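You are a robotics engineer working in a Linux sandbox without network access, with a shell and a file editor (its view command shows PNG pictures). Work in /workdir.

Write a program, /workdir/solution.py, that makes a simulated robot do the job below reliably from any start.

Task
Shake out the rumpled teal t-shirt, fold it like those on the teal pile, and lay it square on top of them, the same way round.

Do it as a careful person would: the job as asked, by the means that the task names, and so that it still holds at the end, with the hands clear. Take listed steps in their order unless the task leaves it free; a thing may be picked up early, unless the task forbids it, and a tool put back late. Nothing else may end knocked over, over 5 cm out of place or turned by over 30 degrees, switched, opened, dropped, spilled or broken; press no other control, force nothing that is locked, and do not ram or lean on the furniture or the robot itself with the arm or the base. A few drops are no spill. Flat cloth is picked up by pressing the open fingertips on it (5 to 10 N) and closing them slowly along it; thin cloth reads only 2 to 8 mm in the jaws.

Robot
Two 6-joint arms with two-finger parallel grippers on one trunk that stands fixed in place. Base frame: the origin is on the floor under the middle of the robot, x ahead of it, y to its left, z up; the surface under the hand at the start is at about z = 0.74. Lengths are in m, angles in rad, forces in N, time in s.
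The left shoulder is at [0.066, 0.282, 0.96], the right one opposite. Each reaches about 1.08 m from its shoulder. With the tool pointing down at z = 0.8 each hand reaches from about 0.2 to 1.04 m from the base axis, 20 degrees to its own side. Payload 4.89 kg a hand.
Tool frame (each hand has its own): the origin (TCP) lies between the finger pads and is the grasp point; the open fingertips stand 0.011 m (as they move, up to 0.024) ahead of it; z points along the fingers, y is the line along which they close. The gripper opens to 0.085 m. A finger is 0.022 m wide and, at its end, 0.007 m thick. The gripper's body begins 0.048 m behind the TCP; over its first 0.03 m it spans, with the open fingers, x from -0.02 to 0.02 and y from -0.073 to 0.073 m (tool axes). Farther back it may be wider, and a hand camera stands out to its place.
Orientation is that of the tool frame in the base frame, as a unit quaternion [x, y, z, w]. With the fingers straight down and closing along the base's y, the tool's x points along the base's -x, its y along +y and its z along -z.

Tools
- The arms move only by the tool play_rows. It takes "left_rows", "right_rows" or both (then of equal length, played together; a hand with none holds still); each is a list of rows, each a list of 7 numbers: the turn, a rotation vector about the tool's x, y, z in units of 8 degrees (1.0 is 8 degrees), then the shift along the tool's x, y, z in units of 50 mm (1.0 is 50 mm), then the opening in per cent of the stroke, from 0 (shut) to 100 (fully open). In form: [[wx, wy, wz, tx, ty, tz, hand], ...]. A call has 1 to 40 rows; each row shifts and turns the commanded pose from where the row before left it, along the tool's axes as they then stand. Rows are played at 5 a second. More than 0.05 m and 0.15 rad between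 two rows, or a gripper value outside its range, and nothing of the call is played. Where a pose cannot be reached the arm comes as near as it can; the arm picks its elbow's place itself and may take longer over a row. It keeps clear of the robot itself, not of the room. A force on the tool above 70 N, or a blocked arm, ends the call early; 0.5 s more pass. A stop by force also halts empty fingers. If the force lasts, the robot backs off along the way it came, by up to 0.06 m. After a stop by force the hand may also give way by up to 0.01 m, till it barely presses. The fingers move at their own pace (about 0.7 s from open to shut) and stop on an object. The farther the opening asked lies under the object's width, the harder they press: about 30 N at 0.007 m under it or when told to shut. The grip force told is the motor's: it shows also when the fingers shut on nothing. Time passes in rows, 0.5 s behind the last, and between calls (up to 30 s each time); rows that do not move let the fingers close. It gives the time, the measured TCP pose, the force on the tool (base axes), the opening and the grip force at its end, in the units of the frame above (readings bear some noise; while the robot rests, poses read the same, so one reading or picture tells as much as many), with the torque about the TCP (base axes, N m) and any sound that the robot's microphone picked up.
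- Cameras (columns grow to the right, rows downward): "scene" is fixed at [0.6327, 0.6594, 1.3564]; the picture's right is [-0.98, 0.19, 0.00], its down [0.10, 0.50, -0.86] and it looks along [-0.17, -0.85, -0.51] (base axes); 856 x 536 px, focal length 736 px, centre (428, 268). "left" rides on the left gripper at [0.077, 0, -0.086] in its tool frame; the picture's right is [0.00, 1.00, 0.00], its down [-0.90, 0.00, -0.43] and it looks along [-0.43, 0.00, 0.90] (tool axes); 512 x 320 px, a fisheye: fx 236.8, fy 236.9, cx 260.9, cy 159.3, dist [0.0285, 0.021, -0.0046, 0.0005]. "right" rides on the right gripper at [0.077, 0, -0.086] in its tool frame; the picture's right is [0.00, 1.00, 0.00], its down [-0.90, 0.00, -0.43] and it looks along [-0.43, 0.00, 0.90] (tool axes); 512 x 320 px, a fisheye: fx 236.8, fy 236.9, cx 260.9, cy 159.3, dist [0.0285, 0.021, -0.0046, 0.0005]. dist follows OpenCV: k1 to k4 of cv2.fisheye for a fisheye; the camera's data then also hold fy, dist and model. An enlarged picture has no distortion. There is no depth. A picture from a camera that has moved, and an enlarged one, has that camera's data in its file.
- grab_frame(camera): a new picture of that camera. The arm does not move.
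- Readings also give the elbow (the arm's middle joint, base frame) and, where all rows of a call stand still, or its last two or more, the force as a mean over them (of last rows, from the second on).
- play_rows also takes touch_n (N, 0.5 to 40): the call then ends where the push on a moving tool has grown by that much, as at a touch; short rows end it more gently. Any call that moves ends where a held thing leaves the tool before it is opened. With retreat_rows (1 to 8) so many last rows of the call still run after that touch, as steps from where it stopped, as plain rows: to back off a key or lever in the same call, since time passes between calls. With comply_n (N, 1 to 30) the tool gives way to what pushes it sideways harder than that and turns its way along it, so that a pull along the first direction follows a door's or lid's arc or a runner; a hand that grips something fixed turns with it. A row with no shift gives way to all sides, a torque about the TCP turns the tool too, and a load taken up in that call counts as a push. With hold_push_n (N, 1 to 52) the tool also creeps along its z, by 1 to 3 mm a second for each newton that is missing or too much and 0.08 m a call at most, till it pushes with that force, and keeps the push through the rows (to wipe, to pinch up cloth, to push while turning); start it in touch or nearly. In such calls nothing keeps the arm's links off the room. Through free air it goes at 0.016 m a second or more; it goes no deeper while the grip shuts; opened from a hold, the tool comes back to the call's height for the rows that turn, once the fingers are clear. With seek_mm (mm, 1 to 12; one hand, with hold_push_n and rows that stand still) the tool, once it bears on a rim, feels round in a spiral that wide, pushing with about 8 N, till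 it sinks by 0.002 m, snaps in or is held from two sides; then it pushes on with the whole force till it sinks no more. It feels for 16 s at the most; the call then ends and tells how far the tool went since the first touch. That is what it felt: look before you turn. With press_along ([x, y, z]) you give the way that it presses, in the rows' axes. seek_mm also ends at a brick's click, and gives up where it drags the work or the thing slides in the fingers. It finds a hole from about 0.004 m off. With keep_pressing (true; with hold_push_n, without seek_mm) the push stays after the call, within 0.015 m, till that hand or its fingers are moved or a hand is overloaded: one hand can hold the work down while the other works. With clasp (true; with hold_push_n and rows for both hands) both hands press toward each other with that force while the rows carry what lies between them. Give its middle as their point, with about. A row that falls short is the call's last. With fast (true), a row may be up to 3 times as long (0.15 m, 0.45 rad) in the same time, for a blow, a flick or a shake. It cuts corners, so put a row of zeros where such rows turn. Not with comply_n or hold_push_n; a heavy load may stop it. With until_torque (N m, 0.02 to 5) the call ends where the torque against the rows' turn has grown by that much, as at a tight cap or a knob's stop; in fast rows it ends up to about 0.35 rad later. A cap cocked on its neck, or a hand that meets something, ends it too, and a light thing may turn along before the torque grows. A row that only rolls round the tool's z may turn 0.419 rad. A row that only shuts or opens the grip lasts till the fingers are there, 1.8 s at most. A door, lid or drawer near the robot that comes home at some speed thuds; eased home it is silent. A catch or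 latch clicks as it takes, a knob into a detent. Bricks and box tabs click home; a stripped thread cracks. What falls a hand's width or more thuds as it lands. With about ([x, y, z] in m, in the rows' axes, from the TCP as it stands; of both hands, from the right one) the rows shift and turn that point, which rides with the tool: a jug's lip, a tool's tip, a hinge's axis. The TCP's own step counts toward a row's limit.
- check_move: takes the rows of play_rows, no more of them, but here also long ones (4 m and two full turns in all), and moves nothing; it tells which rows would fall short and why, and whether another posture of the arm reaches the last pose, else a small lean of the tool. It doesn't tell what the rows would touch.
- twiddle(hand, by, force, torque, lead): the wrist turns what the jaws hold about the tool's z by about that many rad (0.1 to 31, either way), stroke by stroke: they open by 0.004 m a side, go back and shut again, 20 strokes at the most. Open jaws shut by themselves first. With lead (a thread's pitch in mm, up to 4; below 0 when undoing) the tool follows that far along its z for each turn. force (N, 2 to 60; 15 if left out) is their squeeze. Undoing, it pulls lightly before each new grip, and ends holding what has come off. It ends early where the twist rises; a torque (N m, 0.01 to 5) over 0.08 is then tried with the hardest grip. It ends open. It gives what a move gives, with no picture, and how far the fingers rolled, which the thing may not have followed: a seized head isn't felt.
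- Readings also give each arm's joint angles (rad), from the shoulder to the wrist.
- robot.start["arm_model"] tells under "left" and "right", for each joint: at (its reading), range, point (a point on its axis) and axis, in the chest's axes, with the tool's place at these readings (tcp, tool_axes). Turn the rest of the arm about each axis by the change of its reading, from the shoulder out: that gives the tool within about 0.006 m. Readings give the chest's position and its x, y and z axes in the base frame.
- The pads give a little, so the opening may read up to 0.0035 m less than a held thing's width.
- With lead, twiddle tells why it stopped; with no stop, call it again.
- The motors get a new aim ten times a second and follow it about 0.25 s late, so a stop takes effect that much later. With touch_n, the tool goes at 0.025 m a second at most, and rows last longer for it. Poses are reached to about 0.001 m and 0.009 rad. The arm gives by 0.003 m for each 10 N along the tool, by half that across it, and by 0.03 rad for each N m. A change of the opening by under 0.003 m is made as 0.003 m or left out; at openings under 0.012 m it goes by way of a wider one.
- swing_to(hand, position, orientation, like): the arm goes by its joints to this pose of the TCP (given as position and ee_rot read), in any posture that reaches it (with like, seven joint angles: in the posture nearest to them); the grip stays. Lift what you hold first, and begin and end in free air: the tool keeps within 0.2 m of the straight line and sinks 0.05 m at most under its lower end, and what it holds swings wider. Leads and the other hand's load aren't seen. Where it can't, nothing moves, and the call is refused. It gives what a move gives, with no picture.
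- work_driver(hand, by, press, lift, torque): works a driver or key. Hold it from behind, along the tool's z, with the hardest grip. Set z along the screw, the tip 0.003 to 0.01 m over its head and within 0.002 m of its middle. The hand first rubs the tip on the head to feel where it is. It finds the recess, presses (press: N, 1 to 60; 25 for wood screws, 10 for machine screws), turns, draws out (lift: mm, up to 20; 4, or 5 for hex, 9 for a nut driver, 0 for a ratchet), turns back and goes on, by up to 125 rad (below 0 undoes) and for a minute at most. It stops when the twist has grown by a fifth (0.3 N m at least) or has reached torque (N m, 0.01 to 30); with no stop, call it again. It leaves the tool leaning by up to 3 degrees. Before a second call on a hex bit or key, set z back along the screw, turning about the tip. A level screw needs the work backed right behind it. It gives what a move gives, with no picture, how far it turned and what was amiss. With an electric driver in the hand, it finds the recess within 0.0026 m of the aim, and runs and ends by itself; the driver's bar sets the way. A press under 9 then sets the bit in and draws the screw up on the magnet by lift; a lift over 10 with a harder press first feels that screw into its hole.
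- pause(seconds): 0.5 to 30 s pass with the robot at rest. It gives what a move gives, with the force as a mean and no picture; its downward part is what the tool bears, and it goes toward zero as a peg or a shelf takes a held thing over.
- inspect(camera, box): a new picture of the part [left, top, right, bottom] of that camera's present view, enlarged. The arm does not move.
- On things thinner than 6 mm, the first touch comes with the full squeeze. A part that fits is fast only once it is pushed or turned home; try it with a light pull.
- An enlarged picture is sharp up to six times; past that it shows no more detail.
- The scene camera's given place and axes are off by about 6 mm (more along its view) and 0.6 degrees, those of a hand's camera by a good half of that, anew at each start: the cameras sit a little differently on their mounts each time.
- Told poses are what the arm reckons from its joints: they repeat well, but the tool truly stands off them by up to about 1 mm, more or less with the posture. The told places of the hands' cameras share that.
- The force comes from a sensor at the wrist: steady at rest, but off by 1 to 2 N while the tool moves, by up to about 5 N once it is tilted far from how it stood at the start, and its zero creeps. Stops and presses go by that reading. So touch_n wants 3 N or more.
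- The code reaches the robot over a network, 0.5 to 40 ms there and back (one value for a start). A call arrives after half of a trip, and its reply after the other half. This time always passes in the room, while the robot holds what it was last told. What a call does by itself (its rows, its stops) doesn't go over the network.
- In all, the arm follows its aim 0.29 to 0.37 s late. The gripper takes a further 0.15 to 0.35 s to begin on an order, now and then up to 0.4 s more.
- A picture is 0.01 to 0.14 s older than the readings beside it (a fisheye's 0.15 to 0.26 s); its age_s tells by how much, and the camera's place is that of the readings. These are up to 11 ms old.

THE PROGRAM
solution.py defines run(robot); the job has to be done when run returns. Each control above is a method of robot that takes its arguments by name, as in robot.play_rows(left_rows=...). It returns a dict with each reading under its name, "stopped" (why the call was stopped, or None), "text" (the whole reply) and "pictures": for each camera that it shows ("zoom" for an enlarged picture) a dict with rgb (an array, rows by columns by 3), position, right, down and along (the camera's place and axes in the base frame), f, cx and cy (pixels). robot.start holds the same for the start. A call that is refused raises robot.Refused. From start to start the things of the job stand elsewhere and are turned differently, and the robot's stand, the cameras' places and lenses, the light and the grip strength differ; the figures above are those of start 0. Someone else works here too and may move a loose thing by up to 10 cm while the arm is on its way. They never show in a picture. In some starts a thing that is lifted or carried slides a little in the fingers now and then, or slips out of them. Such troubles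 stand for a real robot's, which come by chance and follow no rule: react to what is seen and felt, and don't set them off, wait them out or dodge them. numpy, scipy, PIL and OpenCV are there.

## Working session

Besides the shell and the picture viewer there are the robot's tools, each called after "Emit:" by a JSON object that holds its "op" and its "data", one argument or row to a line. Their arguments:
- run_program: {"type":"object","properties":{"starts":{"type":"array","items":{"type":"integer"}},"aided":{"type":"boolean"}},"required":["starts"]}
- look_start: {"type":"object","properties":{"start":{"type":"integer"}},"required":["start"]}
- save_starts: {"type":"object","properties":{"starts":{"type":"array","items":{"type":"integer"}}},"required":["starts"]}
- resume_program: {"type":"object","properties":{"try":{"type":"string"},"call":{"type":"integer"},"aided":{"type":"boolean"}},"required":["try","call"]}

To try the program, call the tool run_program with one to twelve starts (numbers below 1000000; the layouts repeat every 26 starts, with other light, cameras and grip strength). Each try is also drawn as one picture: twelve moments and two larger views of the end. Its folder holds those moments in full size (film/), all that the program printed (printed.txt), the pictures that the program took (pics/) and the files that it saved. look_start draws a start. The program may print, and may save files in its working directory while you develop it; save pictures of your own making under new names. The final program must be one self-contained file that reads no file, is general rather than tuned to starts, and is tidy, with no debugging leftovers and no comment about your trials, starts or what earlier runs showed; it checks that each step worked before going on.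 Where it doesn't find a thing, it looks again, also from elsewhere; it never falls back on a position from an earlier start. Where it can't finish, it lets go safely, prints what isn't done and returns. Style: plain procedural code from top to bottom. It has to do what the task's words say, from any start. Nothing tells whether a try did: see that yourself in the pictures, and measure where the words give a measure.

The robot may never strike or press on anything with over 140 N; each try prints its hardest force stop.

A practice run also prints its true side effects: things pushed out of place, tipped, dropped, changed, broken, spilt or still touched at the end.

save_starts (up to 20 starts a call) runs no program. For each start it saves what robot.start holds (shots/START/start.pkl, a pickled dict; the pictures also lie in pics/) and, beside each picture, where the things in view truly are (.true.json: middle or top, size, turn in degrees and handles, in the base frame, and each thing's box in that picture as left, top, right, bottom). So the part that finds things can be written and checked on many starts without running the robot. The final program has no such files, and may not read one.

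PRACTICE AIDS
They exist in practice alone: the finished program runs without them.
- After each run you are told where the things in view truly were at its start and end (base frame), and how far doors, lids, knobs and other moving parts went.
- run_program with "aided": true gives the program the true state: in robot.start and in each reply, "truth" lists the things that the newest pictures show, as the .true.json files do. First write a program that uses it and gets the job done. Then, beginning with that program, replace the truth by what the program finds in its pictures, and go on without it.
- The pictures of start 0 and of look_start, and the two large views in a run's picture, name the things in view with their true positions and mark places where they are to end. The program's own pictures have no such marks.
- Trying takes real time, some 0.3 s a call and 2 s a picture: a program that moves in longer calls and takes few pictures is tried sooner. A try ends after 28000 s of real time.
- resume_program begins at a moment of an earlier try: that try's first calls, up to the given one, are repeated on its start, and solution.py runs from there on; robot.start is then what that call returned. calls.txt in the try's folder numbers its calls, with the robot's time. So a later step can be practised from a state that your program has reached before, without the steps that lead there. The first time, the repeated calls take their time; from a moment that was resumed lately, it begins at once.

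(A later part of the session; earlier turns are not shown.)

```bash
cd /workdir && cat new/b_see.py
```

```text
# ---------------------------------------------------------------- seeing

def cell(xy):
    index = np.rint((np.asarray(xy)[:2] - MAP_ORIGIN) / CELL).astype(int)
    return tuple(np.clip(index, 0, np.array(MAP_X.shape) - 1))


def spot(index):
    return np.asarray(index, float) * CELL + MAP_ORIGIN


def disc(radius):
    return cv2.getStructuringElement(cv2.MORPH_ELLIPSE, (2 * round(radius / CELL) + 1,) * 2)


def project(picture, points):
    """The pixels of a hand's fisheye camera that show these points."""
    offset = np.asarray(points, np.float32) - np.float32(picture["position"])
    x, y, z = (offset @ np.float32(picture[axis]) for axis in ("right", "down", "along"))
    radius = np.hypot(x, y) + 1e-9
    angle = np.arctan2(radius, z)
    k, square = np.float32(picture["dist"]), angle * angle
    bent = angle * (1 + square * (k[0] + square * (k[1] + square * (k[2] + square * k[3]))))
    scale = np.where(angle < 1.12, bent / radius, 1e6)
    return np.float32(picture["cx"] + picture["f"] * scale * x), np.float32(picture["cy"] + picture["fy"] * scale * y)


def unhidden(picture, hand):
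    """The pixels that the hand's own gripper does not cover."""
    position, rotation = pose(hand)
    width = now["reading"][hand + "_width"]
    boxes = [((-0.024, 0.024), (-0.078, 0.078), (-0.085, -0.043))]
    for s in (-1, 1):
        boxes.append(((-0.014, 0.014), (s * (width / 2 - 0.003), s * (width / 2 + 0.012)), (-0.03, finger_lead(width) + 0.003)))
        boxes.append(((-0.018, 0.018), (s * (width / 2 - 0.006), s * (width / 2 + 0.03)), (-0.05, finger_lead(width) - 0.034)))
    free = np.zeros(picture["rgb"].shape[:2], np.uint8)
    free[1:-1, 1:-1] = 1
    for box in boxes:
        grid = np.stack(np.meshgrid(*[np.linspace(*span, 4) for span in box]), -1).reshape(-1, 3)
        pixels = np.stack(project(picture, position + rotation.apply(grid)), -1)
        pixels = pixels[np.abs(pixels).max(1) < 5000]
        if len(pixels) > 2:
            cv2.fillConvexPoly(free, cv2.convexHull(np.int32(pixels)), 0)
    return free


def plane_view(picture, hand, z=TOP + 0.004):
    """The picture as a map of the plane at height z, with its colours set against the table's white."""
    columns, rows = project(picture, np.stack([MAP_X, MAP_Y, np.full_like(MAP_X, z)], -1))
    seen = cv2.remap(unhidden(picture, hand), columns, rows, cv2.INTER_NEAREST) > 0
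    rgb = cv2.blur(cv2.remap(picture["rgb"], columns, rows, cv2.INTER_LINEAR), (3, 3)).astype(np.float32) + 3
    top = seen & (MAP_X > table["near"] + 0.03) & (MAP_X < table["far"] - 0.05) & (np.abs(MAP_Y - table["mid"]) < 0.45)
    samples = rgb[top if top.sum() > 500 else seen]
    rgb /= np.median(samples[samples.min(1) >= np.percentile(samples.min(1), 80)], 0)
    r, g, b = np.moveaxis(rgb, -1, 0)
    teal = seen & (g - r > 0.11 * (g + r)) & (b < 1.12 * g)
    distance = np.hypot(MAP_X - picture["position"][0], MAP_Y - picture["position"][1])
    return {"picture": picture, "hand": hand, "seen": seen, "rgb": rgb, "teal": teal,
            "pale": seen & ~teal & (r + g + b > 1.3), "orange": seen & (r > 1.3 * b) & (r > 0.55),
            "weight": np.float32(1 / (1 + (distance / 0.6) ** 2))}


def take_views(hands=HANDS):
    return [plane_view(now["robot"].grab_frame(camera=hand)["pictures"][hand], hand) for hand in hands]


def blobs(mask, least):
    """The mask's parts of more than this area, with their holes filled, the largest first."""
    mask = cv2.morphologyEx(np.uint8(mask), cv2.MORPH_OPEN, np.ones((3, 3), np.uint8))
    mask = cv2.morphologyEx(mask, cv2.MORPH_CLOSE, disc(0.005))
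    contours = sorted(cv2.findContours(mask, cv2.RETR_EXTERNAL, cv2.CHAIN_APPROX_NONE)[0], key=cv2.contourArea)
    return [cv2.drawContours(np.zeros_like(mask), [contour], 0, 1, -1)
            for contour in contours[::-1] if cv2.contourArea(contour) * CELL ** 2 > least]


def outline(mask):
    return spot(max(cv2.findContours(mask, cv2.RETR_EXTERNAL, cv2.CHAIN_APPROX_NONE)[0], key=len)[:, 0, ::-1])


def edge(mask, point, inward, reach=0.06):
    """Where the mask begins on the line through this point."""
    for t in np.arange(-reach, reach, CELL / 2):
        if mask[cell(point + t * inward)]:
            return point + t * inward
    raise RuntimeError("the cloth's edge is not where it was expected")


def area(mask):
    return mask.sum() * CELL ** 2


def along_rim(rim, corner, distance, way):
    """The point of the rim that lies this far from the corner, on the side this way."""
    out = rim - corner
    return rim[np.argmax(out @ way - 5 * np.abs(np.linalg.norm(out, axis=1) - distance))]


def way_in(mask, point):
    inside = spot(np.argwhere(mask))
    return unit(inside[np.linalg.norm(inside - point, axis=1) < 0.05].mean(0) - point)


def pattern(near_side, far_side):
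    """The outline of a shirt in its frame, with its sides at negative and positive u as given."""
    return np.vstack([NECK + far_side, np.array(NECK + near_side)[::-1] * [-1, 1]])


def folded_pattern():
    """The outline of a folded shirt about its middle."""
    return np.minimum(pattern(FOLDED_SIDE, FOLDED_SIDE), [1, FOLDED_LENGTH]) - [0, FOLDED_LENGTH / 2]


def resample(polygon, step):
    """Evenly spaced points of a closed line, and its outward normals there."""
    polygon = np.vstack([polygon, polygon[:1]])
    run = np.r_[0, np.cumsum(np.linalg.norm(np.diff(polygon, axis=0), axis=1))]
    points = np.stack([np.interp(np.arange(0, run[-1] - step / 2, step), run, column) for column in polygon.T], 1)
    normals = (np.roll(points, -1, 0) - np.roll(points, 1, 0))[:, ::-1] * [1, -1]
    return points, np.sign(np.sum(points * normals)) * normals / np.linalg.norm(normals, axis=1)[:, None]


def fit(mask, shape):
    """Lay the shape on as much of the mask's outline as will match. Gives the shape's frame, points
    along the shape, and how well each of them is matched (0 to 1; nan beyond the table's edge)."""
    rim, rim_normals = resample(gaussian_filter1d(outline(mask), 2, axis=0, mode="wrap"), 0.005)
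    on_table = rim[:, 0] > table["near"] + 0.008
    if on_table.sum() < 30:
        raise RuntimeError("too little of the cloth is on the table")
    rim, rim_normals = (rim + CELL / 2 * rim_normals)[on_table], rim_normals[on_table]
    tree = cKDTree(np.c_[rim, 0.02 * rim_normals])
    points, normals = resample(shape, 0.01)
    middle = points.mean(0)
    weights = np.where((points[:, 1] < shape[:, 1].min() + 0.1) & (np.abs(points[:, 0]) < 0.16), 2.0, 1.0)

    guesses = []
    for angle in np.radians(np.arange(0, 360, 4)):
        turned = axes((0, 0, angle))
        i, j = np.nonzero(normals @ turned @ rim_normals[::2].T > 0.93)
        bins = np.int32((rim[::2][j] - (points[i] - middle) @ turned + [0.5, 1.6]) / 0.012)
        votes = np.bincount(bins[:, 0] * 270 + bins[:, 1], weights[i], 200 * 270).astype(float)
        votes = cv2.GaussianBlur(votes.reshape(200, 270), (3, 3), 0)
        peak = np.array(np.unravel_index(votes.argmax(), votes.shape))
        guesses.append((votes.max(), np.r_[(peak + 0.5) * 0.012 - [0.5, 1.6] - middle @ turned, angle]))

    results = []
    for _, frame in sorted(guesses, key=lambda guess: -guess[0])[:14]:
        for reach in (0.025, 0.02, 0.014, 0.01, 0.01):
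            placed = place(frame, points)
            distances, j = tree.query(np.c_[placed, 0.02 * normals @ axes(frame)])
            trust = weights * np.exp(-(distances / reach) ** 2)
            arms, n = placed - placed.mean(0), rim_normals[j]
            slopes = np.c_[n, arms[:, 0] * n[:, 1] - arms[:, 1] * n[:, 0]]
            change = np.linalg.solve(slopes.T @ (slopes * trust[:, None]) + np.diag([0.1, 0.1, 0.01]),
                                     slopes.T @ (trust * ((rim[j] - placed) * n).sum(1)))
            origin = place(np.r_[placed.mean(0) + change[:2], change[2]], frame[:2] - placed.mean(0))
            frame = np.r_[origin, frame[2] + change[2]]
        hits = np.exp(-(tree.query(np.c_[place(frame, points), 0.02 * normals @ axes(frame)])[0] / 0.014) ** 2)
        results.append((weights @ hits, frame, hits))
    _, frame, hits = max(results, key=lambda result: result[0])
    hits[place(frame, points)[:, 0] < table["near"] + 0.012] = np.nan
    return np.r_[frame[:2], np.radians(wrapped(np.degrees(frame[2])))], points, hits


def share(match, u_range=(-1, 1), v_range=(-1, 1)):
    """How well this part of a fitted shape is matched."""
    _, points, hits = match
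    u, v = points.T
    part = hits[(u > min(u_range)) & (u < max(u_range)) & (v > v_range[0]) & (v < v_range[1])]
    return float(np.nanmean(part)) if np.isfinite(part).any() else 0.5


def around_pile(margin):
    u, v = np.moveaxis(local(table["pile"], np.dstack([MAP_X, MAP_Y])), -1, 0)
    return (np.abs(u) < HALF_FOLDED + margin) & (np.abs(v) < FOLDED_LENGTH / 2 + 0.01 + margin)


def solid(mask):
    return sum(blobs(mask, 0.003), np.zeros(mask.shape, np.uint8))


def find_pile(view, zone=True):
    """The frame of the teal thing in this zone that is shaped like a folded shirt, or None."""
    above = plane_view(view["picture"], view["hand"], PILE_TOP - 0.01)
    footprint = solid(view["teal"]) & solid(above["teal"]) & zone
    best = max((fit(part, folded_pattern()) for part in blobs(footprint, 0.06)), key=share, default=None)
    return best[0] if best is not None and share(best) > 0.55 else None


def follow_pile(view):
    """Bring the pile's frame up to date, and tell whether it was seen."""
    frame = find_pile(view, around_pile(0.12))
    if frame is None or np.linalg.norm(frame[:2] - table["pile"][:2]) > 0.13:
        return False
    turned = (frame[2] - table["pile"][2] + np.pi / 2) % np.pi - np.pi / 2
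    table["pile"] = np.r_[frame[:2], table["pile"][2] + turned]
    return True


def first_drop(profile):
    """The index of the first marked fall in this profile."""
    fall = np.nan_to_num(np.convolve(profile.filled(np.nan), [-1, -1, -1, -1, 0, 1, 1, 1, 1], "valid"))
    first = np.argmax(fall >= 0.35 * fall.max())
    return 4 + first + int(np.argmax(fall[first:first + 6]))


def measure_table(views, pile):
    """Find the table's edges, going out from the pile's outline."""
    (i0, j0), (i1, j1) = cell(pile.min(0)), cell(pile.max(0) + [0, 0.5])
    hidden = [np.repeat((~view["seen"] | view["teal"])[..., None], 3, -1) for view in views]
    rgb = np.ma.mean(np.ma.array([view["rgb"] for view in views], mask=hidden), 0)
    near = i0 - first_drop(np.ma.median(rgb[max(0, i0 - 56):i0 + 1, j0:j1, 1], 1)[::-1])
    left = j1 + first_drop(np.ma.median(rgb[i0:i1, j1:j1 + 240, 2], 0))
    table["near"], table["left"] = spot((near, left))
    table["far"] = table["near"] + TABLE_DEPTH
    table["mid"] = (table["left"] + pile[:, 1].max()) / 2


def survey():
    """Find the table's edges and the pile."""
    for x, y in ((0.5, 0), (0.56, -0.15), (0.44, 0.15)):
        table.update(near=0.1, far=0.9, mid=y)
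        move({hand: (np.array([x, y + 0.25 * SIDE[hand], 1.3]), aim(0, -10), 100) for hand in HANDS}, fast=True)
        views = take_views()
        parts = blobs(views[0]["teal"] | views[1]["teal"], 0.03)
        if parts:
            measure_table(views, outline(max(parts, key=lambda part: share(fit(part, folded_pattern())))))
            move({hand: look_pose(hand, table["mid"] - 0.03 + 0.3 * SIDE[hand]) for hand in HANDS}, fast=True)
            table["pile"] = find_pile(take_views(["right"])[0])
            if table["pile"] is not None:
                return
    raise RuntimeError("the pile was not found")


def find_shirt(views):
    """The shirt's mask, or None."""
    teal, pale = (cv2.GaussianBlur(sum(view[kind] * view["weight"] for view in views), (0, 0), 1.6)
                  for kind in ("teal", "pale"))
    printed = np.any([view["orange"] for view in views], 0) & (MAP_Y < table["left"] - 0.02) & (MAP_X > table["near"] + 0.02)
    zone = ((MAP_X > table["near"] - 0.06) & (MAP_X < table["far"] + 0.02)
            & (MAP_Y < table["left"] + 0.2) & (MAP_Y > table["pile"][1] - 0.1) & ~around_pile(0.016))
    parts = blobs(((teal > pale + 0.03) | printed) & zone, 0.003)
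    return parts[0] if parts else None


def print_area(mask, views):
    inner = cv2.erode(mask, disc(0.02)) > 0
    return max(area(view["pale"] & inner) for view in views)


def look_pose(hand, y, near=0.0):
    """A pose high over the table from which the hand's camera takes in its depth from x = near on."""
    near = max(near, table["near"])
    for x in np.arange(min(near + 0.2, 0.6), 0.25, -0.03):
        position = np.array([x, y, 1.32])
        for tilt in range(-10, 40, 2):
            rotation = aim(0, tilt)
            camera = position + rotation.apply([0.077, 0, -0.086])
            nearest = camera[0] + (camera[2] - TOP) * np.tan(np.radians(tilt - 11))
            if near - 0.09 < nearest < near - 0.02 and fits(hand, position, rotation):
                return position, rotation, 100
    raise RuntimeError("a place to look from is out of reach")


def look():
    """Raise both hands and find the shirt, from other places too if need be."""
    for aside in (0, 0.15, -0.15):
        move({hand: look_pose(hand, table["mid"] + 0.22 * SIDE[hand] + aside) for hand in HANDS}, fast=True)
        views = take_views()
        follow_pile(views[1])
        mask = find_shirt(views)
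        if mask is not None:
            return mask, views
    raise RuntimeError("the shirt was not found")


def glance(hands):
    """The shirt's mask as these hands see it from where they are."""
    mask = find_shirt(take_views(hands))
    if mask is None:
        raise RuntimeError("the shirt is out of sight")
    return mask
```

```bash
cd /workdir && cat new/c_cloth.py
```

```text
# ---------------------------------------------------------------- handling cloth

def tips_at(xy, z, rotation, width):
    """The TCP's position that puts the fingertips, this far apart, about this point at this height."""
    along = rotation.apply([0, 0, 1])
    return at(xy, z + 0.007 * np.hypot(along[0], along[1])) - along * finger_lead(width)


def pinch_options(hand, point, inward, yaw):
    """Poses that have both fingertips on the table and close about along this way."""
    def pose_for(rotation):
        low, high = at(point + 0.015 * inward, TOP + 0.02), at(point + 0.015 * inward, TOP + 0.08)
        return low if fits(hand, low, rotation) and fits(hand, high, rotation, 0.812) else None

    wish = bearing(hand, point) if yaw is None else yaw
    square = (angle_of(inward) - wish) % 180 - 90 + wish
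    tries = [(1.5 * abs(skew) + 0.8 * abs(tilt) + 0.1 * abs(turned - wish), (turned, tilt, turned))
             for skew in range(-50, 51, 10) for tilt in range(-40, 36, 5)
             for turned in square + skew + np.array([-180, 0, 180]) if abs(turned - wish) < 115]
    return cheapest(tries, pose_for)


def pinch_poses(spots, yaws=None):
    options = {hand: [(0, *pose(hand))] for hand in HANDS}
    for hand, (point, inward) in spots.items():
        options[hand] = pinch_options(hand, point, inward, yaws and yaws[hand])
    poses = choose(options)
    return {hand: poses[hand][1] for hand in spots}


def pinch(spots, bite=0.035, margin=0.015, yaws=None, floor=TOP, dip=0.0):
    """Pinch cloth off the table and give the grips' places. A spot is a point and the way into the
    cloth from it. One finger comes down `bite` past the point and nearly stays there; the other
    comes down `margin` before it, lower by `dip`, and sweeps the cloth up."""
    rotations = pinch_poses(spots, yaws)
    width = bite + margin
    floor -= 0.0005 * min(now["misses"], 3)
    dip += 0.0005 * min(now["misses"], 3)
    starts, slides = {}, {}
    for hand, (point, inward) in spots.items():
        closing = rotations[hand].apply([0, 1, 0])
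        closing *= np.sign(closing[:2] @ inward)
        rotations[hand] = Rotation.from_rotvec(np.cross(closing, [0, 0, dip / width])) * rotations[hand]
        starts[hand] = point + inward * (bite - margin) / 2
        slides[hand] = closing[:2] * 0.4 * width

    def leg(height, ordered, still_open, rows=1):
        return dict({hand: (tips_at(starts[hand] + slides[hand] * (1 - still_open), floor + height, rotation, width * still_open),
                            rotation, 100 * ordered * width / STROKE) for hand, rotation in rotations.items()}, rows=rows)

    move(leg(0.07, 1, 1), fast=True)
    move(leg(0.012, 1, 1, 2), leg(0.0005, 1, 1, 2), leg(0.0002, 0.75, 1), leg(0.0005, 0.5, 0.9),
         leg(0.0005, 0.25, 0.7), leg(0.0005, 0, 0.45), leg(0.001, 0, 0.15), leg(0.001, 0, 0))
    if not all(holds(hand, 0.0018) for hand in spots):
        now["misses"] += 1
        release({hand: -inward for hand, (_, inward) in spots.items()}, 0.02)
        raise RuntimeError("a pinch caught no cloth")
    now["misses"] = 0
    return {hand: starts[hand] + slides[hand] for hand in spots}


def release(ways, run=0.03):
    """Open the hands and draw them off low along these ways, which smooths the pinched cloth."""
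    def leg(out, up, opening, rows=1):
        return shifted({hand: at(way * out, up) for hand, way in ways.items()}, opening, rows=rows)

    move(leg(0, 0, 15), leg(0, 0.002, 30), leg(0.3 * run, 0.004, 30), leg(run, 0.01, 30, 2), leg(run + 0.01, 0.08, 30, 2))


def abreast(span, x, y, height):
    return {hand: np.array([x, y + SIDE[hand] * span / 2, TOP + height]) for hand in HANDS}


def swing_of(left, right):
    """The turn that brings these two points abreast."""
    return wrapped(90 - angle_of(left - right))


def hang(span, x, y, height, yaws):
    """Lift the cloth by both grips and bring the hands abreast."""
    left, right = fingertips("left"), fingertips("right")
    half = np.radians(swing_of(left, right) / 2)
    middle = ((left + right) / 2 + [x, y, TOP + height]) / 2 + [0, 0, 0.08]
    out = (np.linalg.norm(left - right) + span) / 4 * np.array([np.sin(half), np.cos(half), 0])
    move(shifted({hand: [0, 0, 0.06] for hand in HANDS}),
         carry({hand: middle + SIDE[hand] * out for hand in HANDS},
               {hand: (yaw_of(hand) + yaws[hand]) / 2 for hand in HANDS}, 0, 10, step=0.08),
         carry(abreast(span, x, y, height), yaws, 0, 15, step=0.08), fast=True)


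def shake(span, x, y, height, yaws):
    ahead, back = (carry(abreast(span, x + out, y, height), yaws, 0, 15, rows=2) for out in (0.13, 0))
    move(ahead, back, ahead, back, dict(back, rows=3), fast=True)


def tighten(most):
    """Draw the hands apart until the held edge is taut, and give its length when hardly stretched."""
    move(shifted({hand: [0, SIDE[hand] * most / 2, 0] for hand in HANDS}, step=0.005), touch_n=4)
    check_grips()
    return fingertips("left")[1] - fingertips("right")[1] - 0.022 * bool(now["reading"]["stopped"])


def touch_down_x(end, drop):
    """Where cloth that hangs this far must meet the table, to lie straight when the hands end at `end`."""
    return max(end - drop - 0.12, 0.25)


def lay_away(span, y, drop, end, yaws):
    """Lay the hanging cloth on the table, moving away from the robot, and let go."""
    check_grips()
    start = fingertips("left")[0]
    lead = np.clip(end - start - drop, 0, 0.08)
    last = choose({hand: carry_options(hand, tip, yaws[hand], 0, 0) for hand, tip in abreast(span, end + 0.025, y, 0.013).items()})
    tilt = max(np.degrees(np.arccos(-rotation.apply([0, 0, 1])[2])) for _, rotation in last.values())
    move(carry(abreast(span, start + 0.08 + lead, y, drop - 0.04), yaws, 0, 15, step=0.07),
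         carry(abreast(span, end - 0.04, y, 0.06), yaws, 0, tilt, step=0.07),
         carry(abreast(span, end, y, 0.013), yaws, 0, tilt, rows=2), fast=True)
    release({hand: np.array([1.0, 0]) if yaws[hand] else np.array([0.0, SIDE[hand]]) for hand in HANDS}, 0.025)


# ---------------------------------------------------------------- shaking the shirt out

def sleeve_top(match, side):
    return share(match, (0.21 * side, 0.36 * side), (-1, 0.16))


def loose_corner(mask, views, match):
    """A point to begin with: a heap's tip that sticks out toward the left arm, the top edge of a free
    sleeve, or else a corner toward the robot."""
    plain = blobs(mask & ~np.any([view["pale"] for view in views], 0), 0.003)
    rim = outline(plain[0] if plain else mask)
    reach = np.min([np.linalg.norm(rim - shoulder_of(hand)[:2], axis=1) for hand in HANDS], 0)
    rim = rim[(rim[:, 0] > table["near"] + 0.02) & (rim[:, 0] < table["far"] - 0.16) & (reach < 0.95)]
    if not len(rim):
        raise RuntimeError("the shirt is out of reach")
    out = rim - spot(np.argwhere(mask).mean(0))
    now["corners"] += 1
    if area(mask) < 0.09:
        return rim[np.argmax(np.linalg.norm(out, axis=1) + out @ [-0.2, 0.3])]
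    side = max((1, -1), key=lambda s: sleeve_top(match, s))
    if sleeve_top(match, side) > 0.7 and now["corners"] % 4:
        return rim[np.argmin(np.linalg.norm(rim - place(match[0], (0.3 * side, 0.12)), axis=1))]
    return rim[np.argmax(out @ [-1, (0.6, -0.1, -0.7)[now["corners"] % 3]])]


def trail(hand):
    """Shake the shirt by one hand and trail it along the table. Gives what was its lowest point, the
    way into the cloth there, and that point's distance from the grip."""
    other, s = OTHER[hand], SIDE[hand]
    x = max(table["near"] + 0.17, 0.5)
    y = s * max(s * table["mid"] - 0.2, 0.42 - np.sqrt(0.8 ** 2 - (x - 0.06) ** 2))
    aside = (np.array([0.45, table["mid"] - 0.55 * s, 1.15]), aim(), 100)

    def to(tip, swerve, tilt, **pace):
        return carry({hand: tip}, {hand: bearing(hand, tip)}, bearing(hand, tip) + swerve, tilt, **pace)

    grip = fingertips(hand)
    lift = carry({hand: at(grip, max(grip[2], TOP + 0.3))}, {hand: yaw_of(hand)}, bearing(hand, grip), 20)
    move(lift, {other: (None, None, 100), "rows": 1 + 2 * holds(other)}, fast=True)
    size = 0.75
    for _ in range(2):
        high, low = (to(np.array([x, y, TOP + size + rise]), 0, 60, rows=2) for rise in (0.08, -0.05))
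        move(dict(high, **{other: aside}), low, high, high, fast=True)
        move(to(np.array([x, y + 0.77 * size * s, TOP + 0.36 * size]), -20 * s, 40, step=0.085),
             {other: look_pose(other, y - 0.1 * s)}, fast=True)
        mask = glance([other])
        rim, grip = outline(mask), fingertips(hand)
        tip = rim[np.argmin(rim[:, 1] * s)]
        size = np.linalg.norm(tip - grip[:2]) + 0.65 * (grip[2] - TOP) + 0.02
        if size > 0.95:
            move({hand: (None, None, 100), "rows": 3})
            raise RuntimeError("the cloth slipped")
        if size > 0.53:
            break
        size = max(size, 0.36) + 0.04
    return tip, way_in(mask, tip), size


def spread_by_corners(hand):
    """Pass the held shirt from lowest point to lowest point, and lay it out by two far corners."""
    yaws = {"left": 0, "right": 0}
    now.update(turns=0, far_fold=HALF_FOLDED + 0.004)
    for _ in range(3):
        tip, inward, size = trail(hand)
        hand = OTHER[hand]
        pinch({hand: (tip, inward)}, yaws=yaws)
        if size > 0.65:
            break
    end = min(table["far"] - 0.14, 0.98)
    x = touch_down_x(end, 0.44)
    hang(min(size - 0.06, 0.64), x, table["mid"], 0.51, yaws)
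    span = tighten(0.17)
    shake(span, x, table["mid"], 0.51, yaws)
    lay_away(span, table["mid"], 0.47, end, yaws)


def on_shoulder(frame, u, down=0.0):
    return place(frame, (u, 0.45 * (abs(u) - 0.075) + down))


def shoulder_spot(mask, frame, u):
    """The spot on the shirt's top edge this far from its middle."""
    down = axes(frame)[1]
    return edge(mask, on_shoulder(frame, u), down, 0.04), down


def free_shoulder(mask, frame, side):
    """How far out the shoulder on this side lies on the outline."""
    for u in np.arange(0.08, 0.225, 0.01):
        if mask[cell(on_shoulder(frame, side * u, -0.03))] or not mask[cell(on_shoulder(frame, side * u, 0.03))]:
            break
    return u


def collar_y():
    """Where the collar is to lie when the shirt lies across in front of the robot."""
    return max(place(table["pile"], folded_pattern())[:, 1].max() + 0.06, -0.43)


def spread_by_shoulders(mask, frame):
    """Shake the shirt by its shoulders, change the left hand to the hem's right corner, and lay the
    shirt out by that side, which puts its collar to the right."""
    spots = [shoulder_spot(mask, frame, s * min(free_shoulder(mask, frame, s) - 0.045, 0.175)) for s in (1, -1)]
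    spots = dict(zip(HANDS, sorted(spots, key=lambda one: one[0] @ [-0.5, -1])))
    swing = swing_of(spots["left"][0], spots["right"][0])
    grips = pinch(spots, bite=0.03, yaws={"left": 0, "right": 90 - swing})
    span = np.linalg.norm(grips["left"] - grips["right"])
    yaws = {"left": np.copysign(90, yaw_of("left") + swing), "right": 90}
    y, hem_x, end = min(table["mid"] + 0.15, 0.2), max(table["near"] + 0.07, 0.36), min(table["far"] - 0.17, 0.97)
    hang(span, hem_x - 0.07, y, 0.67, yaws)
    shake(span, hem_x - 0.07, y, 0.67, yaws)
    move(carry(abreast(span, hem_x + 0.07, y, 0.6), yaws, 0, 20, step=0.07),
         carry(abreast(span, end, y, 0.72 - (end - hem_x)), yaws, 0, 30, step=0.07), fast=True)
    aside = carry({"right": fingertips("right") + [-0.03, -0.2, 0]}, yaws, 0, 30, step=0.08)
    move({"left": (None, None, 100), "rows": 3}, dict(aside, left=look_pose("left", y - 0.05)), fast=True)

    rim = outline(glance(["left"]))
    rim = rim[(rim[:, 0] > table["near"] + 0.015) & (rim[:, 0] < max(rim[:, 0].min(), table["near"]) + 0.14)]
    hem = along_rim(rim, rim[np.argmin(rim @ [0.7, 0.7])], 0.04, [0, 1])
    pinch({"left": (hem, unit(fingertips("right")[:2] - hem))}, yaws={"left": 70})

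    end, yaws = min(table["far"] - 0.14, 1.01), {"left": 0, "right": 0}
    x, y = touch_down_x(end, 0.55), collar_y() + 0.355
    hang(0.53, x, y, 0.6, yaws)
    span = tighten(0.13)
    shake(span, x, y, 0.6, yaws)
    lay_away(span, y, 0.55, end, yaws)


def hem_corner(mask, frame):
    """The hem's corner on the near side of a shirt that lies across, or None if it is not free."""
    rim = outline(mask)
    corner = rim[np.argmax(local(frame, rim) @ [-1, 1])]
    u, v = local(frame, corner)
    hem, seam = (unit(along_rim(rim, corner, 0.08, way) - corner) for way in axes(frame) * [[1], [-1]])
    return corner if abs(u + HALF_BODY) < 0.14 and abs(v - LENGTH) < 0.14 and abs(hem @ seam) < 0.5 else None


def turn_over(mask, frame, offset):
    """Lift the shirt along a line this far from its middle, on its near side, and lay it down the other
    way up. What lay beyond that line ends folded on top, along the far edge."""
    across, down = axes(frame)
    corner, rim = hem_corner(mask, frame), outline(mask)
    along_hem = unit(along_rim(rim, corner, 0.14, across) - along_rim(rim, corner, 0.02, across))
    hem = along_rim(rim, corner, HALF_BODY - offset + 0.008, across) + 0.016 * along_hem[::-1] * [1, -1]
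    shoulder = shoulder_spot(mask, frame, -offset)[0] + 0.018 * down
    yaws = {"left": -90, "right": 90}
    pinch({"left": (hem, along_hem), "right": (shoulder, across)}, 0.02, 0.02, yaws)
    span = LENGTH - 0.011 - local(frame, shoulder)[1]
    drop, end = offset + 0.365, min(table["far"] - 0.14, 0.83 + offset)
    y = collar_y() + 0.055 + span / 2
    hang(span, touch_down_x(end, drop), y, drop + 0.04, yaws)
    move({hand: (None, None, 0) for hand in HANDS}, {"rows": 4})
    lay_away(span + 0.004, y, drop, end, yaws)


# ---------------------------------------------------------------- folding

def fold_near_side(mask, frame):
    """Draw the shirt toward the robot by its near cuff and hem corner, and fold that side in."""
    across, down = axes(frame)
    rim = outline(mask)
    rim = rim[rim[:, 0] > table["near"] + 0.025]
    cuff = rim[np.argmin(local(frame, rim) @ [1, 0.25])] + 0.006 * down
    seam = along_rim(rim, hem_corner(mask, frame), 0.016, -down)
    far = {hand: edge(mask, place(frame, (HALF_FOLDED, v)), -across) for hand, v in (("right", 0.18), ("left", 0.65))}
    grips = pinch({"right": (cuff, across), "left": (seam, across)}, bite=0.028, yaws={"right": 90, "left": 90}, dip=0.0007)
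    yaws = {hand: yaw_of(hand) for hand in HANDS}
    crease_x = np.clip(0.48, table["near"] + 0.03, table["near"] + 0.22)
    far_x = min(crease_x + 2 * HALF_FOLDED, far["right"][0] - 0.04, far["left"][0] - 0.04)
    stretch, width = {"right": 0.02, "left": 0.009}, {"right": 0.273, "left": 0.276}

    def over(part, **pace):
        tips = {}
        for hand, grip in grips.items():
            flap = (far[hand] - grip) @ across - width[hand]
            x = far_x - width[hand] + flap * (2 * part - 1) - stretch[hand] * (1 - part)
            tips[hand] = np.array([x, grip[1], TOP + 0.012 + 0.006 * part + 0.85 * flap * (1 - abs(2 * part - 1))])
        return carry(tips, yaws, 180, 35 * part, np.array([0.04, 0, 0.07]) * part, **pace)

    move(shifted({hand: [0, 0, 0.008] for hand in HANDS}), over(0, step=0.03),
         *[over(part, rows=3) for part in (0.25, 0.5, 0.75, 1)])
    release({hand: across for hand in HANDS})


def sides_at(mask, frame, levels):
    """The least and the greatest u of the cloth at these values of v."""
    u, v = local(frame, outline(mask)).T
    level = np.abs(v - np.array(levels)[:, None]) < CELL
    return np.where(level, u, 0).min(1) - CELL / 2, np.where(level, u, 0).max(1) + CELL / 2


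def centred(mask, frame, levels):
    """The frame set midway between the cloth's sides at these values of v, and the widths there."""
    low, high = sides_at(mask, frame, levels)
    slope, offset = np.polyfit(levels, (low + high) / 2, 1)
    return np.r_[place(frame, (offset, 0)), frame[2] - slope], high - low


def end_of(mask, frame, v, way):
    """The v at which the cloth ends this way (1 or -1), sought near this v."""
    inward = -way * axes(frame)[1]
    return np.mean([local(frame, edge(mask, place(frame, (u, v)), inward, 0.2))[1] for u in (-0.075, 0.075)])


def neck_u(mask, frame, v):
    """The u midway between the collar's two tips, which lie near this v."""
    rim = local(frame, gaussian_filter1d(outline(mask), 1.5, axis=0, mode="wrap"))
    return np.mean([rim[np.argmin(np.abs(rim[:, 1] - v + 0.04) + 3 * (rim[:, 0] - u) ** 2), 0] for u in (-0.075, 0.075)])


def overhang(mask, frame, half_width, first_v, last_v):
    """How far the mask sticks out of this rectangle."""
    u, v = local(frame, outline(mask)).T
    return max(np.abs(u).max() - half_width, first_v - v.min(), v.max() - last_v)


def strip_frame(mask):
    """The frame of the shirt with both sides folded in, or None if it is not even and of the pile's width."""
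    match = fit(mask, pattern(FOLDED_SIDE, FOLDED_SIDE))
    if abs(match[0][2]) > 0.3 or share(match) < 0.4:
        return None
    frame, widths = centred(mask, match[0], np.linspace(0.06, 0.63, 7))
    even = (np.abs(widths - 2 * HALF_FOLDED).max() < LEEWAY + 0.004 and abs(neck_u(mask, frame, 0)) < LEEWAY + 0.004
            and overhang(mask, frame, HALF_FOLDED, -0.01, LENGTH + 0.01) < LEEWAY)
    return frame if even else None


def fold_collar_over(mask, frame):
    """Roll the collar end over by its corners and lay it past the hem. The hands begin low so that the
    sleeves stay in, and rise so that the upper half does not drag the lower one along."""
    across, down = axes(frame)
    spots = {}
    for hand, s in (("left", -1), ("right", 1)):
        side = edge(mask, place(frame, (s * HALF_FOLDED, 0.08)), -s * across)
        spots[hand] = edge(mask, side - s * 0.022 * across - 0.055 * down, down), down
    grips = pinch(spots, bite=0.034, yaws={"left": 0, "right": 0}, dip=0.002)
    yaws = {hand: yaw_of(hand) for hand in HANDS}
    middle = local(frame, (grips["left"] + grips["right"]) / 2)
    held = {hand: (local(frame, grip) - middle) * [1.015, 1] for hand, grip in grips.items()}

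    far_x = place(frame, (HALF_FOLDED, LENGTH))[0]
    hem_y = np.sqrt(1.06 ** 2 - (far_x - 0.02 - shoulder_of("right")[0]) ** 2) + shoulder_of("right")[1] - 0.1
    back = max(0, place(frame, (0, LENGTH))[1] - hem_y)
    path = [(middle[1] + 0.03, 0.1 if back else 0.06), (0.2, 0.08), (0.36, 0.09), (LENGTH - 0.15, 0.15)]
    move(*[carry({hand: at(place(frame, held[hand] + [middle[0], v - back]), TOP + height) for hand in HANDS}, yaws, 0, 0, step=0.04)
           for v, height in path])

    check_grips()
    mask = glance(HANDS)
    hem_v = end_of(mask, frame, LENGTH - back, 1)
    hem = np.r_[place(frame, (np.mean(sides_at(mask, frame, [hem_v - 0.04])), hem_v)), frame[2]]
    path = [(-0.04, 0.16, 10), (0.0, 0.09, 25), (0.038, 0.025, 35)]
    move(*[carry({hand: at(place(hem, held[hand] * [1, -1] + [0, past]), TOP + height) for hand in HANDS},
                 yaws, angle_of(-down), tilt, at(0.03 * down, 0), step=0.03) for past, height, tilt in path])
    release({hand: down for hand in HANDS})


def folded_frame(mask, angle=np.pi):
    """The frame about the middle of a folded shirt that lies at about this angle, and its size."""
    frame = centred(mask, np.r_[spot(np.argwhere(mask).mean(0)), angle], np.linspace(-0.11, 0.13, 5))[0]
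    frame, widths = centred(mask, frame, np.linspace(-0.11, 0.15, 6))
    first, last = (end_of(mask, frame, way * FOLDED_LENGTH / 2, way) for way in (-1, 1))
    return np.r_[place(frame, (0, (first + last) / 2)), frame[2]], widths.mean(), last - first


def is_neat(mask):
    frame, width, length = folded_frame(mask)
    return (abs(width - 2 * HALF_FOLDED - 0.004) < LEEWAY and abs(length - FOLDED_LENGTH - 0.008) < LEEWAY
            and overhang(mask, frame, width / 2, -length / 2, length / 2) < LEEWAY - 0.004)


def neck_free(mask, match):
    """Whether the neck, both shoulders and a sleeve lie on the outline."""
    return (area(mask) > 0.13 and share(match) > 0.2
            and share(match, (-0.11, 0.11), (-1, 0.05)) + max(sleeve_top(match, s) for s in (1, -1)) > 1.25
            and min(free_shoulder(mask, match[0], s) for s in (1, -1)) > 0.145)


def lies_across(mask, match):
    """Whether the collar lies to the right, with the near shoulder and the near hem corner free."""
    return (area(mask) > 0.18 and abs(match[0][2]) < 0.35 and share(match, (-0.11, 0.05), (-1, 0.05)) > 0.5
            and free_shoulder(mask, match[0], -1) > 0.175 and hem_corner(mask, match[0]) is not None)


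def far_side_even(mask, frame):
    """Whether the far edge is straight and half a pile's width from the neck, with the near sleeve out.
    Part of what it misses that place by is made up for in the next fold."""
    levels = np.linspace(0.06, 0.63, 7)
    far = sides_at(mask, frame, levels)[1]
    line = np.polyval(np.polyfit(levels, far, 1), levels)
    miss = line[0] - HALF_FOLDED
    now["far_fold"] = np.clip(now["far_fold"] - 0.6 * miss, HALF_FOLDED - 0.01, HALF_FOLDED + 0.03)
    return (abs(miss) < LEEWAY and np.abs(far - line).max() < LEEWAY and abs(line[-1] - HALF_FOLDED) < 0.045
            and mask[cell(place(frame, (-0.28, 0.135)))] > 0)


def next_step(stage):
    """Look at the shirt, check that the last step worked, take the step that is due and name its result."""
    for hand in HANDS:
        if holds(hand):
            spread_by_corners(hand)
            return "spread"
    mask, views = look()
    face_up = print_area(mask, views) > 0.0004

    if stage == "folded" and face_up and is_neat(mask):
        return "checked"
    frame = strip_frame(mask) if stage == "both sides in" else None
    if frame is not None:
        fold_collar_over(mask, frame)
        return "folded"

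    match = fit(mask, pattern(OPEN_SIDE, OPEN_SIDE))
    if stage != "stuck" and lies_across(mask, match):
        frame = np.r_[place(match[0], (neck_u(mask, match[0], 0), 0)), match[0][2]]
        if stage == "far side in" and not face_up and far_side_even(mask, frame):
            fold_near_side(mask, frame)
            return "both sides in"
        if now["turns"] < 6:
            now["turns"] += 1
            turn_over(mask, frame, now["far_fold"] if face_up else min(0.175, free_shoulder(mask, frame, -1) - 0.03))
            return "far side in" if face_up else "spread"
    if stage != "stuck" and now["turns"] == 0 and neck_free(mask, match):
        spread_by_shoulders(mask, match[0])
        return "spread"
    corner = loose_corner(mask, views, match)
    hand = "left" if corner[1] > table["mid"] - 0.05 else "right"
    pinch({hand: (corner, way_in(mask, corner))}, bite=0.042, margin=0.012)
    spread_by_corners(hand)
    return "spread"
```

```bash
cd /workdir && cat new/d_pile.py; cat new/dev.py
```

```text
# ---------------------------------------------------------------- the pile

def beside(hand, pile, side, clear, height, along):
    """The open hand nearly upright at one long side of the pile, both fingers along it."""
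    tips = at(place(pile, (side * (HALF_FOLDED + 0.017 + clear), along)), TOP + 0.004 + height)
    for tilt in (*range(6, 31, 2), 6):
        rotation = aim(angle_of(-side * axes(pile)[0]), tilt, np.degrees(pile[2]) - 180)
        position = tips + rotation.apply([0, 0, -finger_lead(STROKE)]) + [0, 0, 0.0002 * (tilt - 6)]
        if fits(hand, position, rotation, 0.808):
            break
    return position, rotation, 100


def at_sides(sides, pile, clear, height=0.0, **pace):
    """A leg with these hands at these sides of the pile; two hands stand a little staggered."""
    stagger = 0.045 * (len(sides) - 1)
    return dict({hand: beside(hand, pile, side, clear, height, -stagger * side) for hand, side in sides.items()}, **pace)


def come_down_beside(sides):
    move(at_sides(sides, table["pile"], 0.03, 0.085), fast=True)
    move(at_sides(sides, table["pile"], 0.03, 0.05))
    move(at_sides(sides, table["pile"], 0.03, step=0.005), touch_n=10)
    if now["reading"]["stopped"]:
        raise RuntimeError("a hand came down on something beside the pile")


def view_pile(aside):
    """A view from above the pile, or this far to the left of it."""
    x, y = table["pile"][:2] + [0, aside]
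    hand, other = HANDS if y > 0.1 else HANDS[::-1]
    move({hand: look_pose(hand, y, x - 0.17), other: look_pose(other, SIDE[other] * max(SIDE[other] * y + 0.5, 0))}, fast=True)
    return take_views([hand])[0]


def stack_mask(view):
    """The outline of the pile with what lies on it."""
    above = plane_view(view["picture"], view["hand"], PILE_TOP)
    for part in blobs(solid(view["teal"]) & solid(above["teal"]), 0.06):
        if part[cell(table["pile"])]:
            return part
    raise RuntimeError("the pile is out of sight")


def look_at_pile():
    """Look down on the pile, from other places too if need be, and bring its frame up to date."""
    for aside in (0, 0.12, -0.08):
        view = view_pile(aside)
        seen = follow_pile(view)
        with suppress(RuntimeError):
            frame, width, length = folded_frame(stack_mask(view), table["pile"][2])
            if abs(width - 2 * HALF_FOLDED - 0.015) < 0.035 and abs(length - FOLDED_LENGTH - 0.02) < 0.04:
                table["pile"], seen = frame, True
        if seen:
            return view
    raise RuntimeError("the pile is not where it should be")


def push_pile(y):
    """Slide the pile sideways with the right hand."""
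    goal = np.r_[table["pile"][0], y, table["pile"][2]]
    sides = {"right": -np.sign(y - table["pile"][1])}
    come_down_beside(sides)
    move(at_sides(sides, table["pile"], 0, rows=3), at_sides(sides, goal, 0, step=0.02))
    table["pile"] = goal
    move(at_sides(sides, goal, 0.02, rows=2), at_sides(sides, goal, 0.03, 0.085))


def clamp_pile(first):
    """Close in on the pile's sides until both hands press on it, and give their clearance then."""
    for clear in np.arange(first, -0.016, -0.0015):
        move(at_sides(SIDE, table["pile"], clear))
        if min(np.linalg.norm(now["reading"][hand + "_wrist_force"][:2]) for hand in HANDS) > 5:
            return clear
    move(at_sides(SIDE, table["pile"], 0.025, rows=2))
    raise RuntimeError("the hands did not meet the pile")


def turn_pile(goal):
    """Hold the pile between both hands and slide and turn it to this frame."""
    start, clear = table["pile"], 0.001
    come_down_beside(SIDE)
    move(at_sides(SIDE, start, 0.004, rows=4))
    for parts in np.linspace(0, 1, 19)[1:].reshape(3, -1):
        clear = clamp_pile(clear)
        move(*[at_sides(SIDE, start + (goal - start) * part, clear) for part in parts])
        table["pile"] = start + (goal - start) * parts[-1]
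    move(at_sides(SIDE, goal, 0.02, rows=2), at_sides(SIDE, goal, 0.025, 0.085))


def move_pile(goal, turning_y):
    """Take the next step that brings the pile to this frame, and tell whether it stands there. Both
    hands reach it from turning_y on."""
    look_at_pile()
    x, y, angle = table["pile"]
    lengthwise = abs(np.sin(angle)) > 0.97
    if abs(angle - goal[2]) < 0.1 and abs(x - goal[0]) < 0.022:
        if abs(y - goal[1]) < 0.012 or not lengthwise:
            return True
        push_pile(goal[1])
    elif lengthwise and y < turning_y - 0.03:
        push_pile(turning_y)
    else:
        turn_pile(np.r_[goal[0], max(goal[1], turning_y), goal[2]])
    return False


def draw_onto_pile(length):
    """Pinch the shirt's fold with both hands and draw it along onto the pile, or tell that it is there.
    The fold is carried high, so that little of the shirt's weight drags on the pile."""
    view = view_pile(0.14)
    frame, width, total = folded_frame(stack_mask(view))
    pile = table["pile"] = np.r_[place(frame, (0, (total - FOLDED_LENGTH) / 2)), frame[2]]
    mask = find_shirt([view])
    if mask is not None and area(mask) > 1.6 * HALF_FOLDED * length:
        frame, width, length = folded_frame(mask)
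        floor, inset = TOP, 0
    elif total < FOLDED_LENGTH + 0.012 + LEEWAY:
        return True
    else:
        frame = np.r_[place(frame, (0, (length - total) / 2)), frame[2]]
        floor, inset = PILE_TOP, 0.02
    down = axes(frame)[1]
    spots = {hand: (place(frame, (SIDE[hand] * (width / 2 - 0.035), length / 2 - inset)), -down) for hand in HANDS}
    grips = pinch(spots, 0.033, 0.017, {"left": 0, "right": 0}, floor + 0.002)
    yaws = {hand: yaw_of(hand) + np.degrees(pile[2] - frame[2]) for hand in HANDS}
    ends = {hand: place(pile, local(frame, grip) * [1.01, 1]) for hand, grip in grips.items()}
    distance = np.linalg.norm(ends["left"] - grips["left"])
    rise = min(0.1, distance)
    high = 1 - 0.5 * rise / distance

    def along(part, height):
        tips = {hand: at(grips[hand] + (ends[hand] - grips[hand]) * part, PILE_TOP + 0.02 + height) for hand in HANDS}
        return carry(tips, yaws, angle_of(-down), 20 * part, at(0.035 * down, 0.07), step=0.025)

    move(along(0.03, 0), *[along(high * part, rise) for part in (0.25, 0.6, 1)], along(1, 0))
    release({hand: axes(pile)[1] for hand in HANDS}, 0.025)
    return False


# ---------------------------------------------------------------- the job

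def fold_shirt():
    stage, trouble, failures = "heaped", "it did not come out neat", 0
    for _ in range(40):
        try:
            stage, failures = next_step(stage), 0
        except RuntimeError as error:
            trouble, failures = error, failures + 1
            stage = "stuck" if failures >= 3 else stage
        if stage == "checked":
            return
    raise RuntimeError(f"the shirt is not folded: {trouble}")


def let_go():
    """Put down whatever is still held, and lift the open hands clear."""
    lower = {hand: [0, 0, min(0, TOP + 0.1 - pose(hand)[0][2])] for hand in HANDS if holds(hand)}
    shut = {hand: (None, None, max(40, now["opening"][hand])) for hand in HANDS}
    for leg in (lambda: shifted(lower), lambda: dict(shut, rows=3), lambda: shifted({hand: [0, 0, 0.07] for hand in HANDS})):
        with suppress(RuntimeError):
            move(leg(), {hand: (None, None, None) for hand in HANDS})


def repeat(what, step, *arguments):
    """Repeat a step until it tells that its work is done."""
    trouble = "it did not stay in place"
    for _ in range(7):
        try:
            if step(*arguments):
                return
        except RuntimeError as error:
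            trouble = error
            let_go()
    raise RuntimeError(f"{what}: {trouble}")


def stack_shirt():
    frame, _, length = folded_frame(glance(HANDS))
    look_at_pile()
    home = table["pile"]
    goal = np.r_[place(frame, (0, length / 2 + 0.05 + FOLDED_LENGTH / 2)), frame[2]]
    try:
        repeat("the pile is not beside the shirt", move_pile, goal, goal[1] - 0.06)
        repeat("the shirt is not on the pile", draw_onto_pile, length)
    finally:
        repeat("the pile is not back in its place", move_pile, home, goal[1] - 0.06)
    mask = stack_mask(look_at_pile())
    if overhang(mask, table["pile"], HALF_FOLDED, -FOLDED_LENGTH / 2, FOLDED_LENGTH / 2) > 0.025:
        raise RuntimeError("the shirt does not lie square on the pile")


def run(robot):
    now.update(robot=robot, reading=robot.start, opening={hand: 100 for hand in HANDS},
               misses=0, corners=0, turns=0, far_fold=HALF_FOLDED + 0.004)
    try:
        survey()
        fold_shirt()
        stack_shirt()
    except (RuntimeError, robot.Refused) as trouble:
        print("Not done:", trouble)
        let_go()


# ======== dev only
import time as _time, pickle as _pickle, sys as _sys, traceback as _tb
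_D={'n':0,'t0':_time.time(),'T':None,'limit':2500,'real':3900}
def say(*a):
    with open('log.txt','a') as f: print(*a,file=f)
def _who():
    f=_sys._getframe(2); names=[]
    while f and len(names)<3:
        if f.f_code.co_name not in ('move','wrapper','<listcomp>','call'): names.append(f.f_code.co_name)
        f=f.f_back
    return '<'.join(names[:2])
class _Stop(BaseException): pass
class _Spy:
    def __init__(s,robot): s.robot=robot; s.start=robot.start; s.Refused=robot.Refused
    def __getattr__(s,name):
        def call(**kw):
            r=getattr(s.robot,name)(**kw); _D['n']+=1
            for t in (r.get('truth') or []):
                if 'neck' in t: _D['T']=t
            if 'left_position' in r:
                n=max(len(kw.get(h+'_rows',[])) for h in HANDS)
                o=f"{_D['n']:3d} {_who()}[{n}] t={r['clock']} R{_time.time()-_D['t0']:.0f}"
                for h in HANDS: o+=f" | {h[0]} {np.round(r[h+'_position'],3).tolist()} F{r[h+'_wrist_force']} w{r[h+'_width']}"
                say(o)
                if r['stopped']: say('      STOP',r['stopped'][:110])
                for l in r['text'].split('\n'):
                    if not l.startswith(('clock','left_','right_','chest','left joints','right joints','stopped in','stops so far')): say('      >',l[:200])
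                if r['clock']>_D['limit'] or _time.time()-_D['t0']>_D['real']: now['reading']=r; raise _Stop()
            return r
        return call
def _snap():
    if not _D.get('mock'): now['robot'].grab_frame(camera='scene')
def _wrap(name,before=None,after=None,show=False):
    inner=globals()[name]
    def wrapper(*a,**k):
        if before: before(*a,**k)
        try: out=inner(*a,**k)
        except RuntimeError as e:
            if show: say('!!',name,e,[(f.name,f.lineno) for f in _tb.extract_tb(e.__traceback__) if f.name not in ('wrapper','next_step','choose')])
            raise
        if after: after(out,*a,**k)
        return out
    globals()[name]=wrapper
def _dump(views,*a,**k):
    if _D.get('mock'): return
    _pickle.dump(dict(pics={v['hand']:v['picture'] for v in views},reading={k:v for k,v in now['reading'].items() if k not in('pictures','arm_model')},T=_D['T'],table=dict(table)),open(f"{_D['n']:03d}_look.pkl",'wb'))
    if _D['T']: say('      T',_D['n'],_D['T']['own_corners'],_D['T']['neck'],_D['T']['lies_open'])
def _fit(out,mask,shape):
    if shape[:,1].min()<-0.1: say('   fit folded',np.round(out[0],3),round(share(out),2)); return
    say('   fit',len(shape),np.round(out[0],3),'all %.2f neck %.2f'%(share(out),share(out,(-.11,.11),(-1,.05))),*['| sh %.2f sl %.2f seam %.2f hem %.2f'%(share(out,(s*.08,s*.2),(-1,.08)),share(out,(s*.24,s)),share(out,(s*.14,s*.25),(.4,.66)),share(out,(s*.05,s*.22),(.65,1))) for s in (-1,1)])
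_wrap('take_views',after=_dump); _wrap('fit',after=_fit)
for _n in ('survey',): _wrap(_n,after=lambda *a:say(table),show=True)
for _n in ('print_area','folded_frame','overhang','tighten','trail','centred','end_of','neck_u','sides_at','clamp_pile'): _wrap(_n,after=lambda out,*a,_n=_n,**k:say('  ',_n,out))
_wrap('pinch',before=lambda spots,*a,**k:say('   pinch',{h:(np.round(p,3).tolist(),round(angle_of(d))) for h,(p,d) in spots.items()}),after=lambda *a,**k:say('   yaws',[round(yaw_of(h)) for h in HANDS]))
_wrap('release',before=lambda *a,**k:_snap())
_wrap('look',after=lambda *a:_snap()); _wrap('look_at_pile',after=lambda *a:(_snap(),say('   pile',table['pile'])))
_wrap('lay_away',before=lambda *a,**k:_snap())
for _n in ('spread_by_corners','spread_by_shoulders','turn_over','fold_near_side','fold_collar_over','push_pile','turn_pile','draw_onto_pile'): _wrap(_n,before=lambda *a,_n=_n,**k:say('==',_n,_D['n'],[x for x in a if isinstance(x,(float,str))]))
_wrap('next_step',after=lambda out,*a:say('->',out),show=True); [_wrap(_n,show=True) for _n in ('stack_shirt','move_pile','draw_onto_pile')]
_run=run
def run(robot):
    _D['t0']=_time.time(); _D['n']=0
    try: _main(_Spy(robot))
    except _Stop: say('time is up')
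    except Exception: say(_tb.format_exc()); raise
_main=_run

def _lenient(name,loose):
    inner=globals()[name]
    def wrapper(*a):
        global LEEWAY
        out=inner(*a); ok=out is not None and out is not False and out is not np.False_
        say('   verdict',name,ok)
        if not ok and loose:
            keep=LEEWAY; LEEWAY=loose
            try: out=inner(*a)
            finally: LEEWAY=keep
        return out
    globals()[name]=wrapper
_lenient('strip_frame',0.04); _lenient('is_neat',0.045)
```

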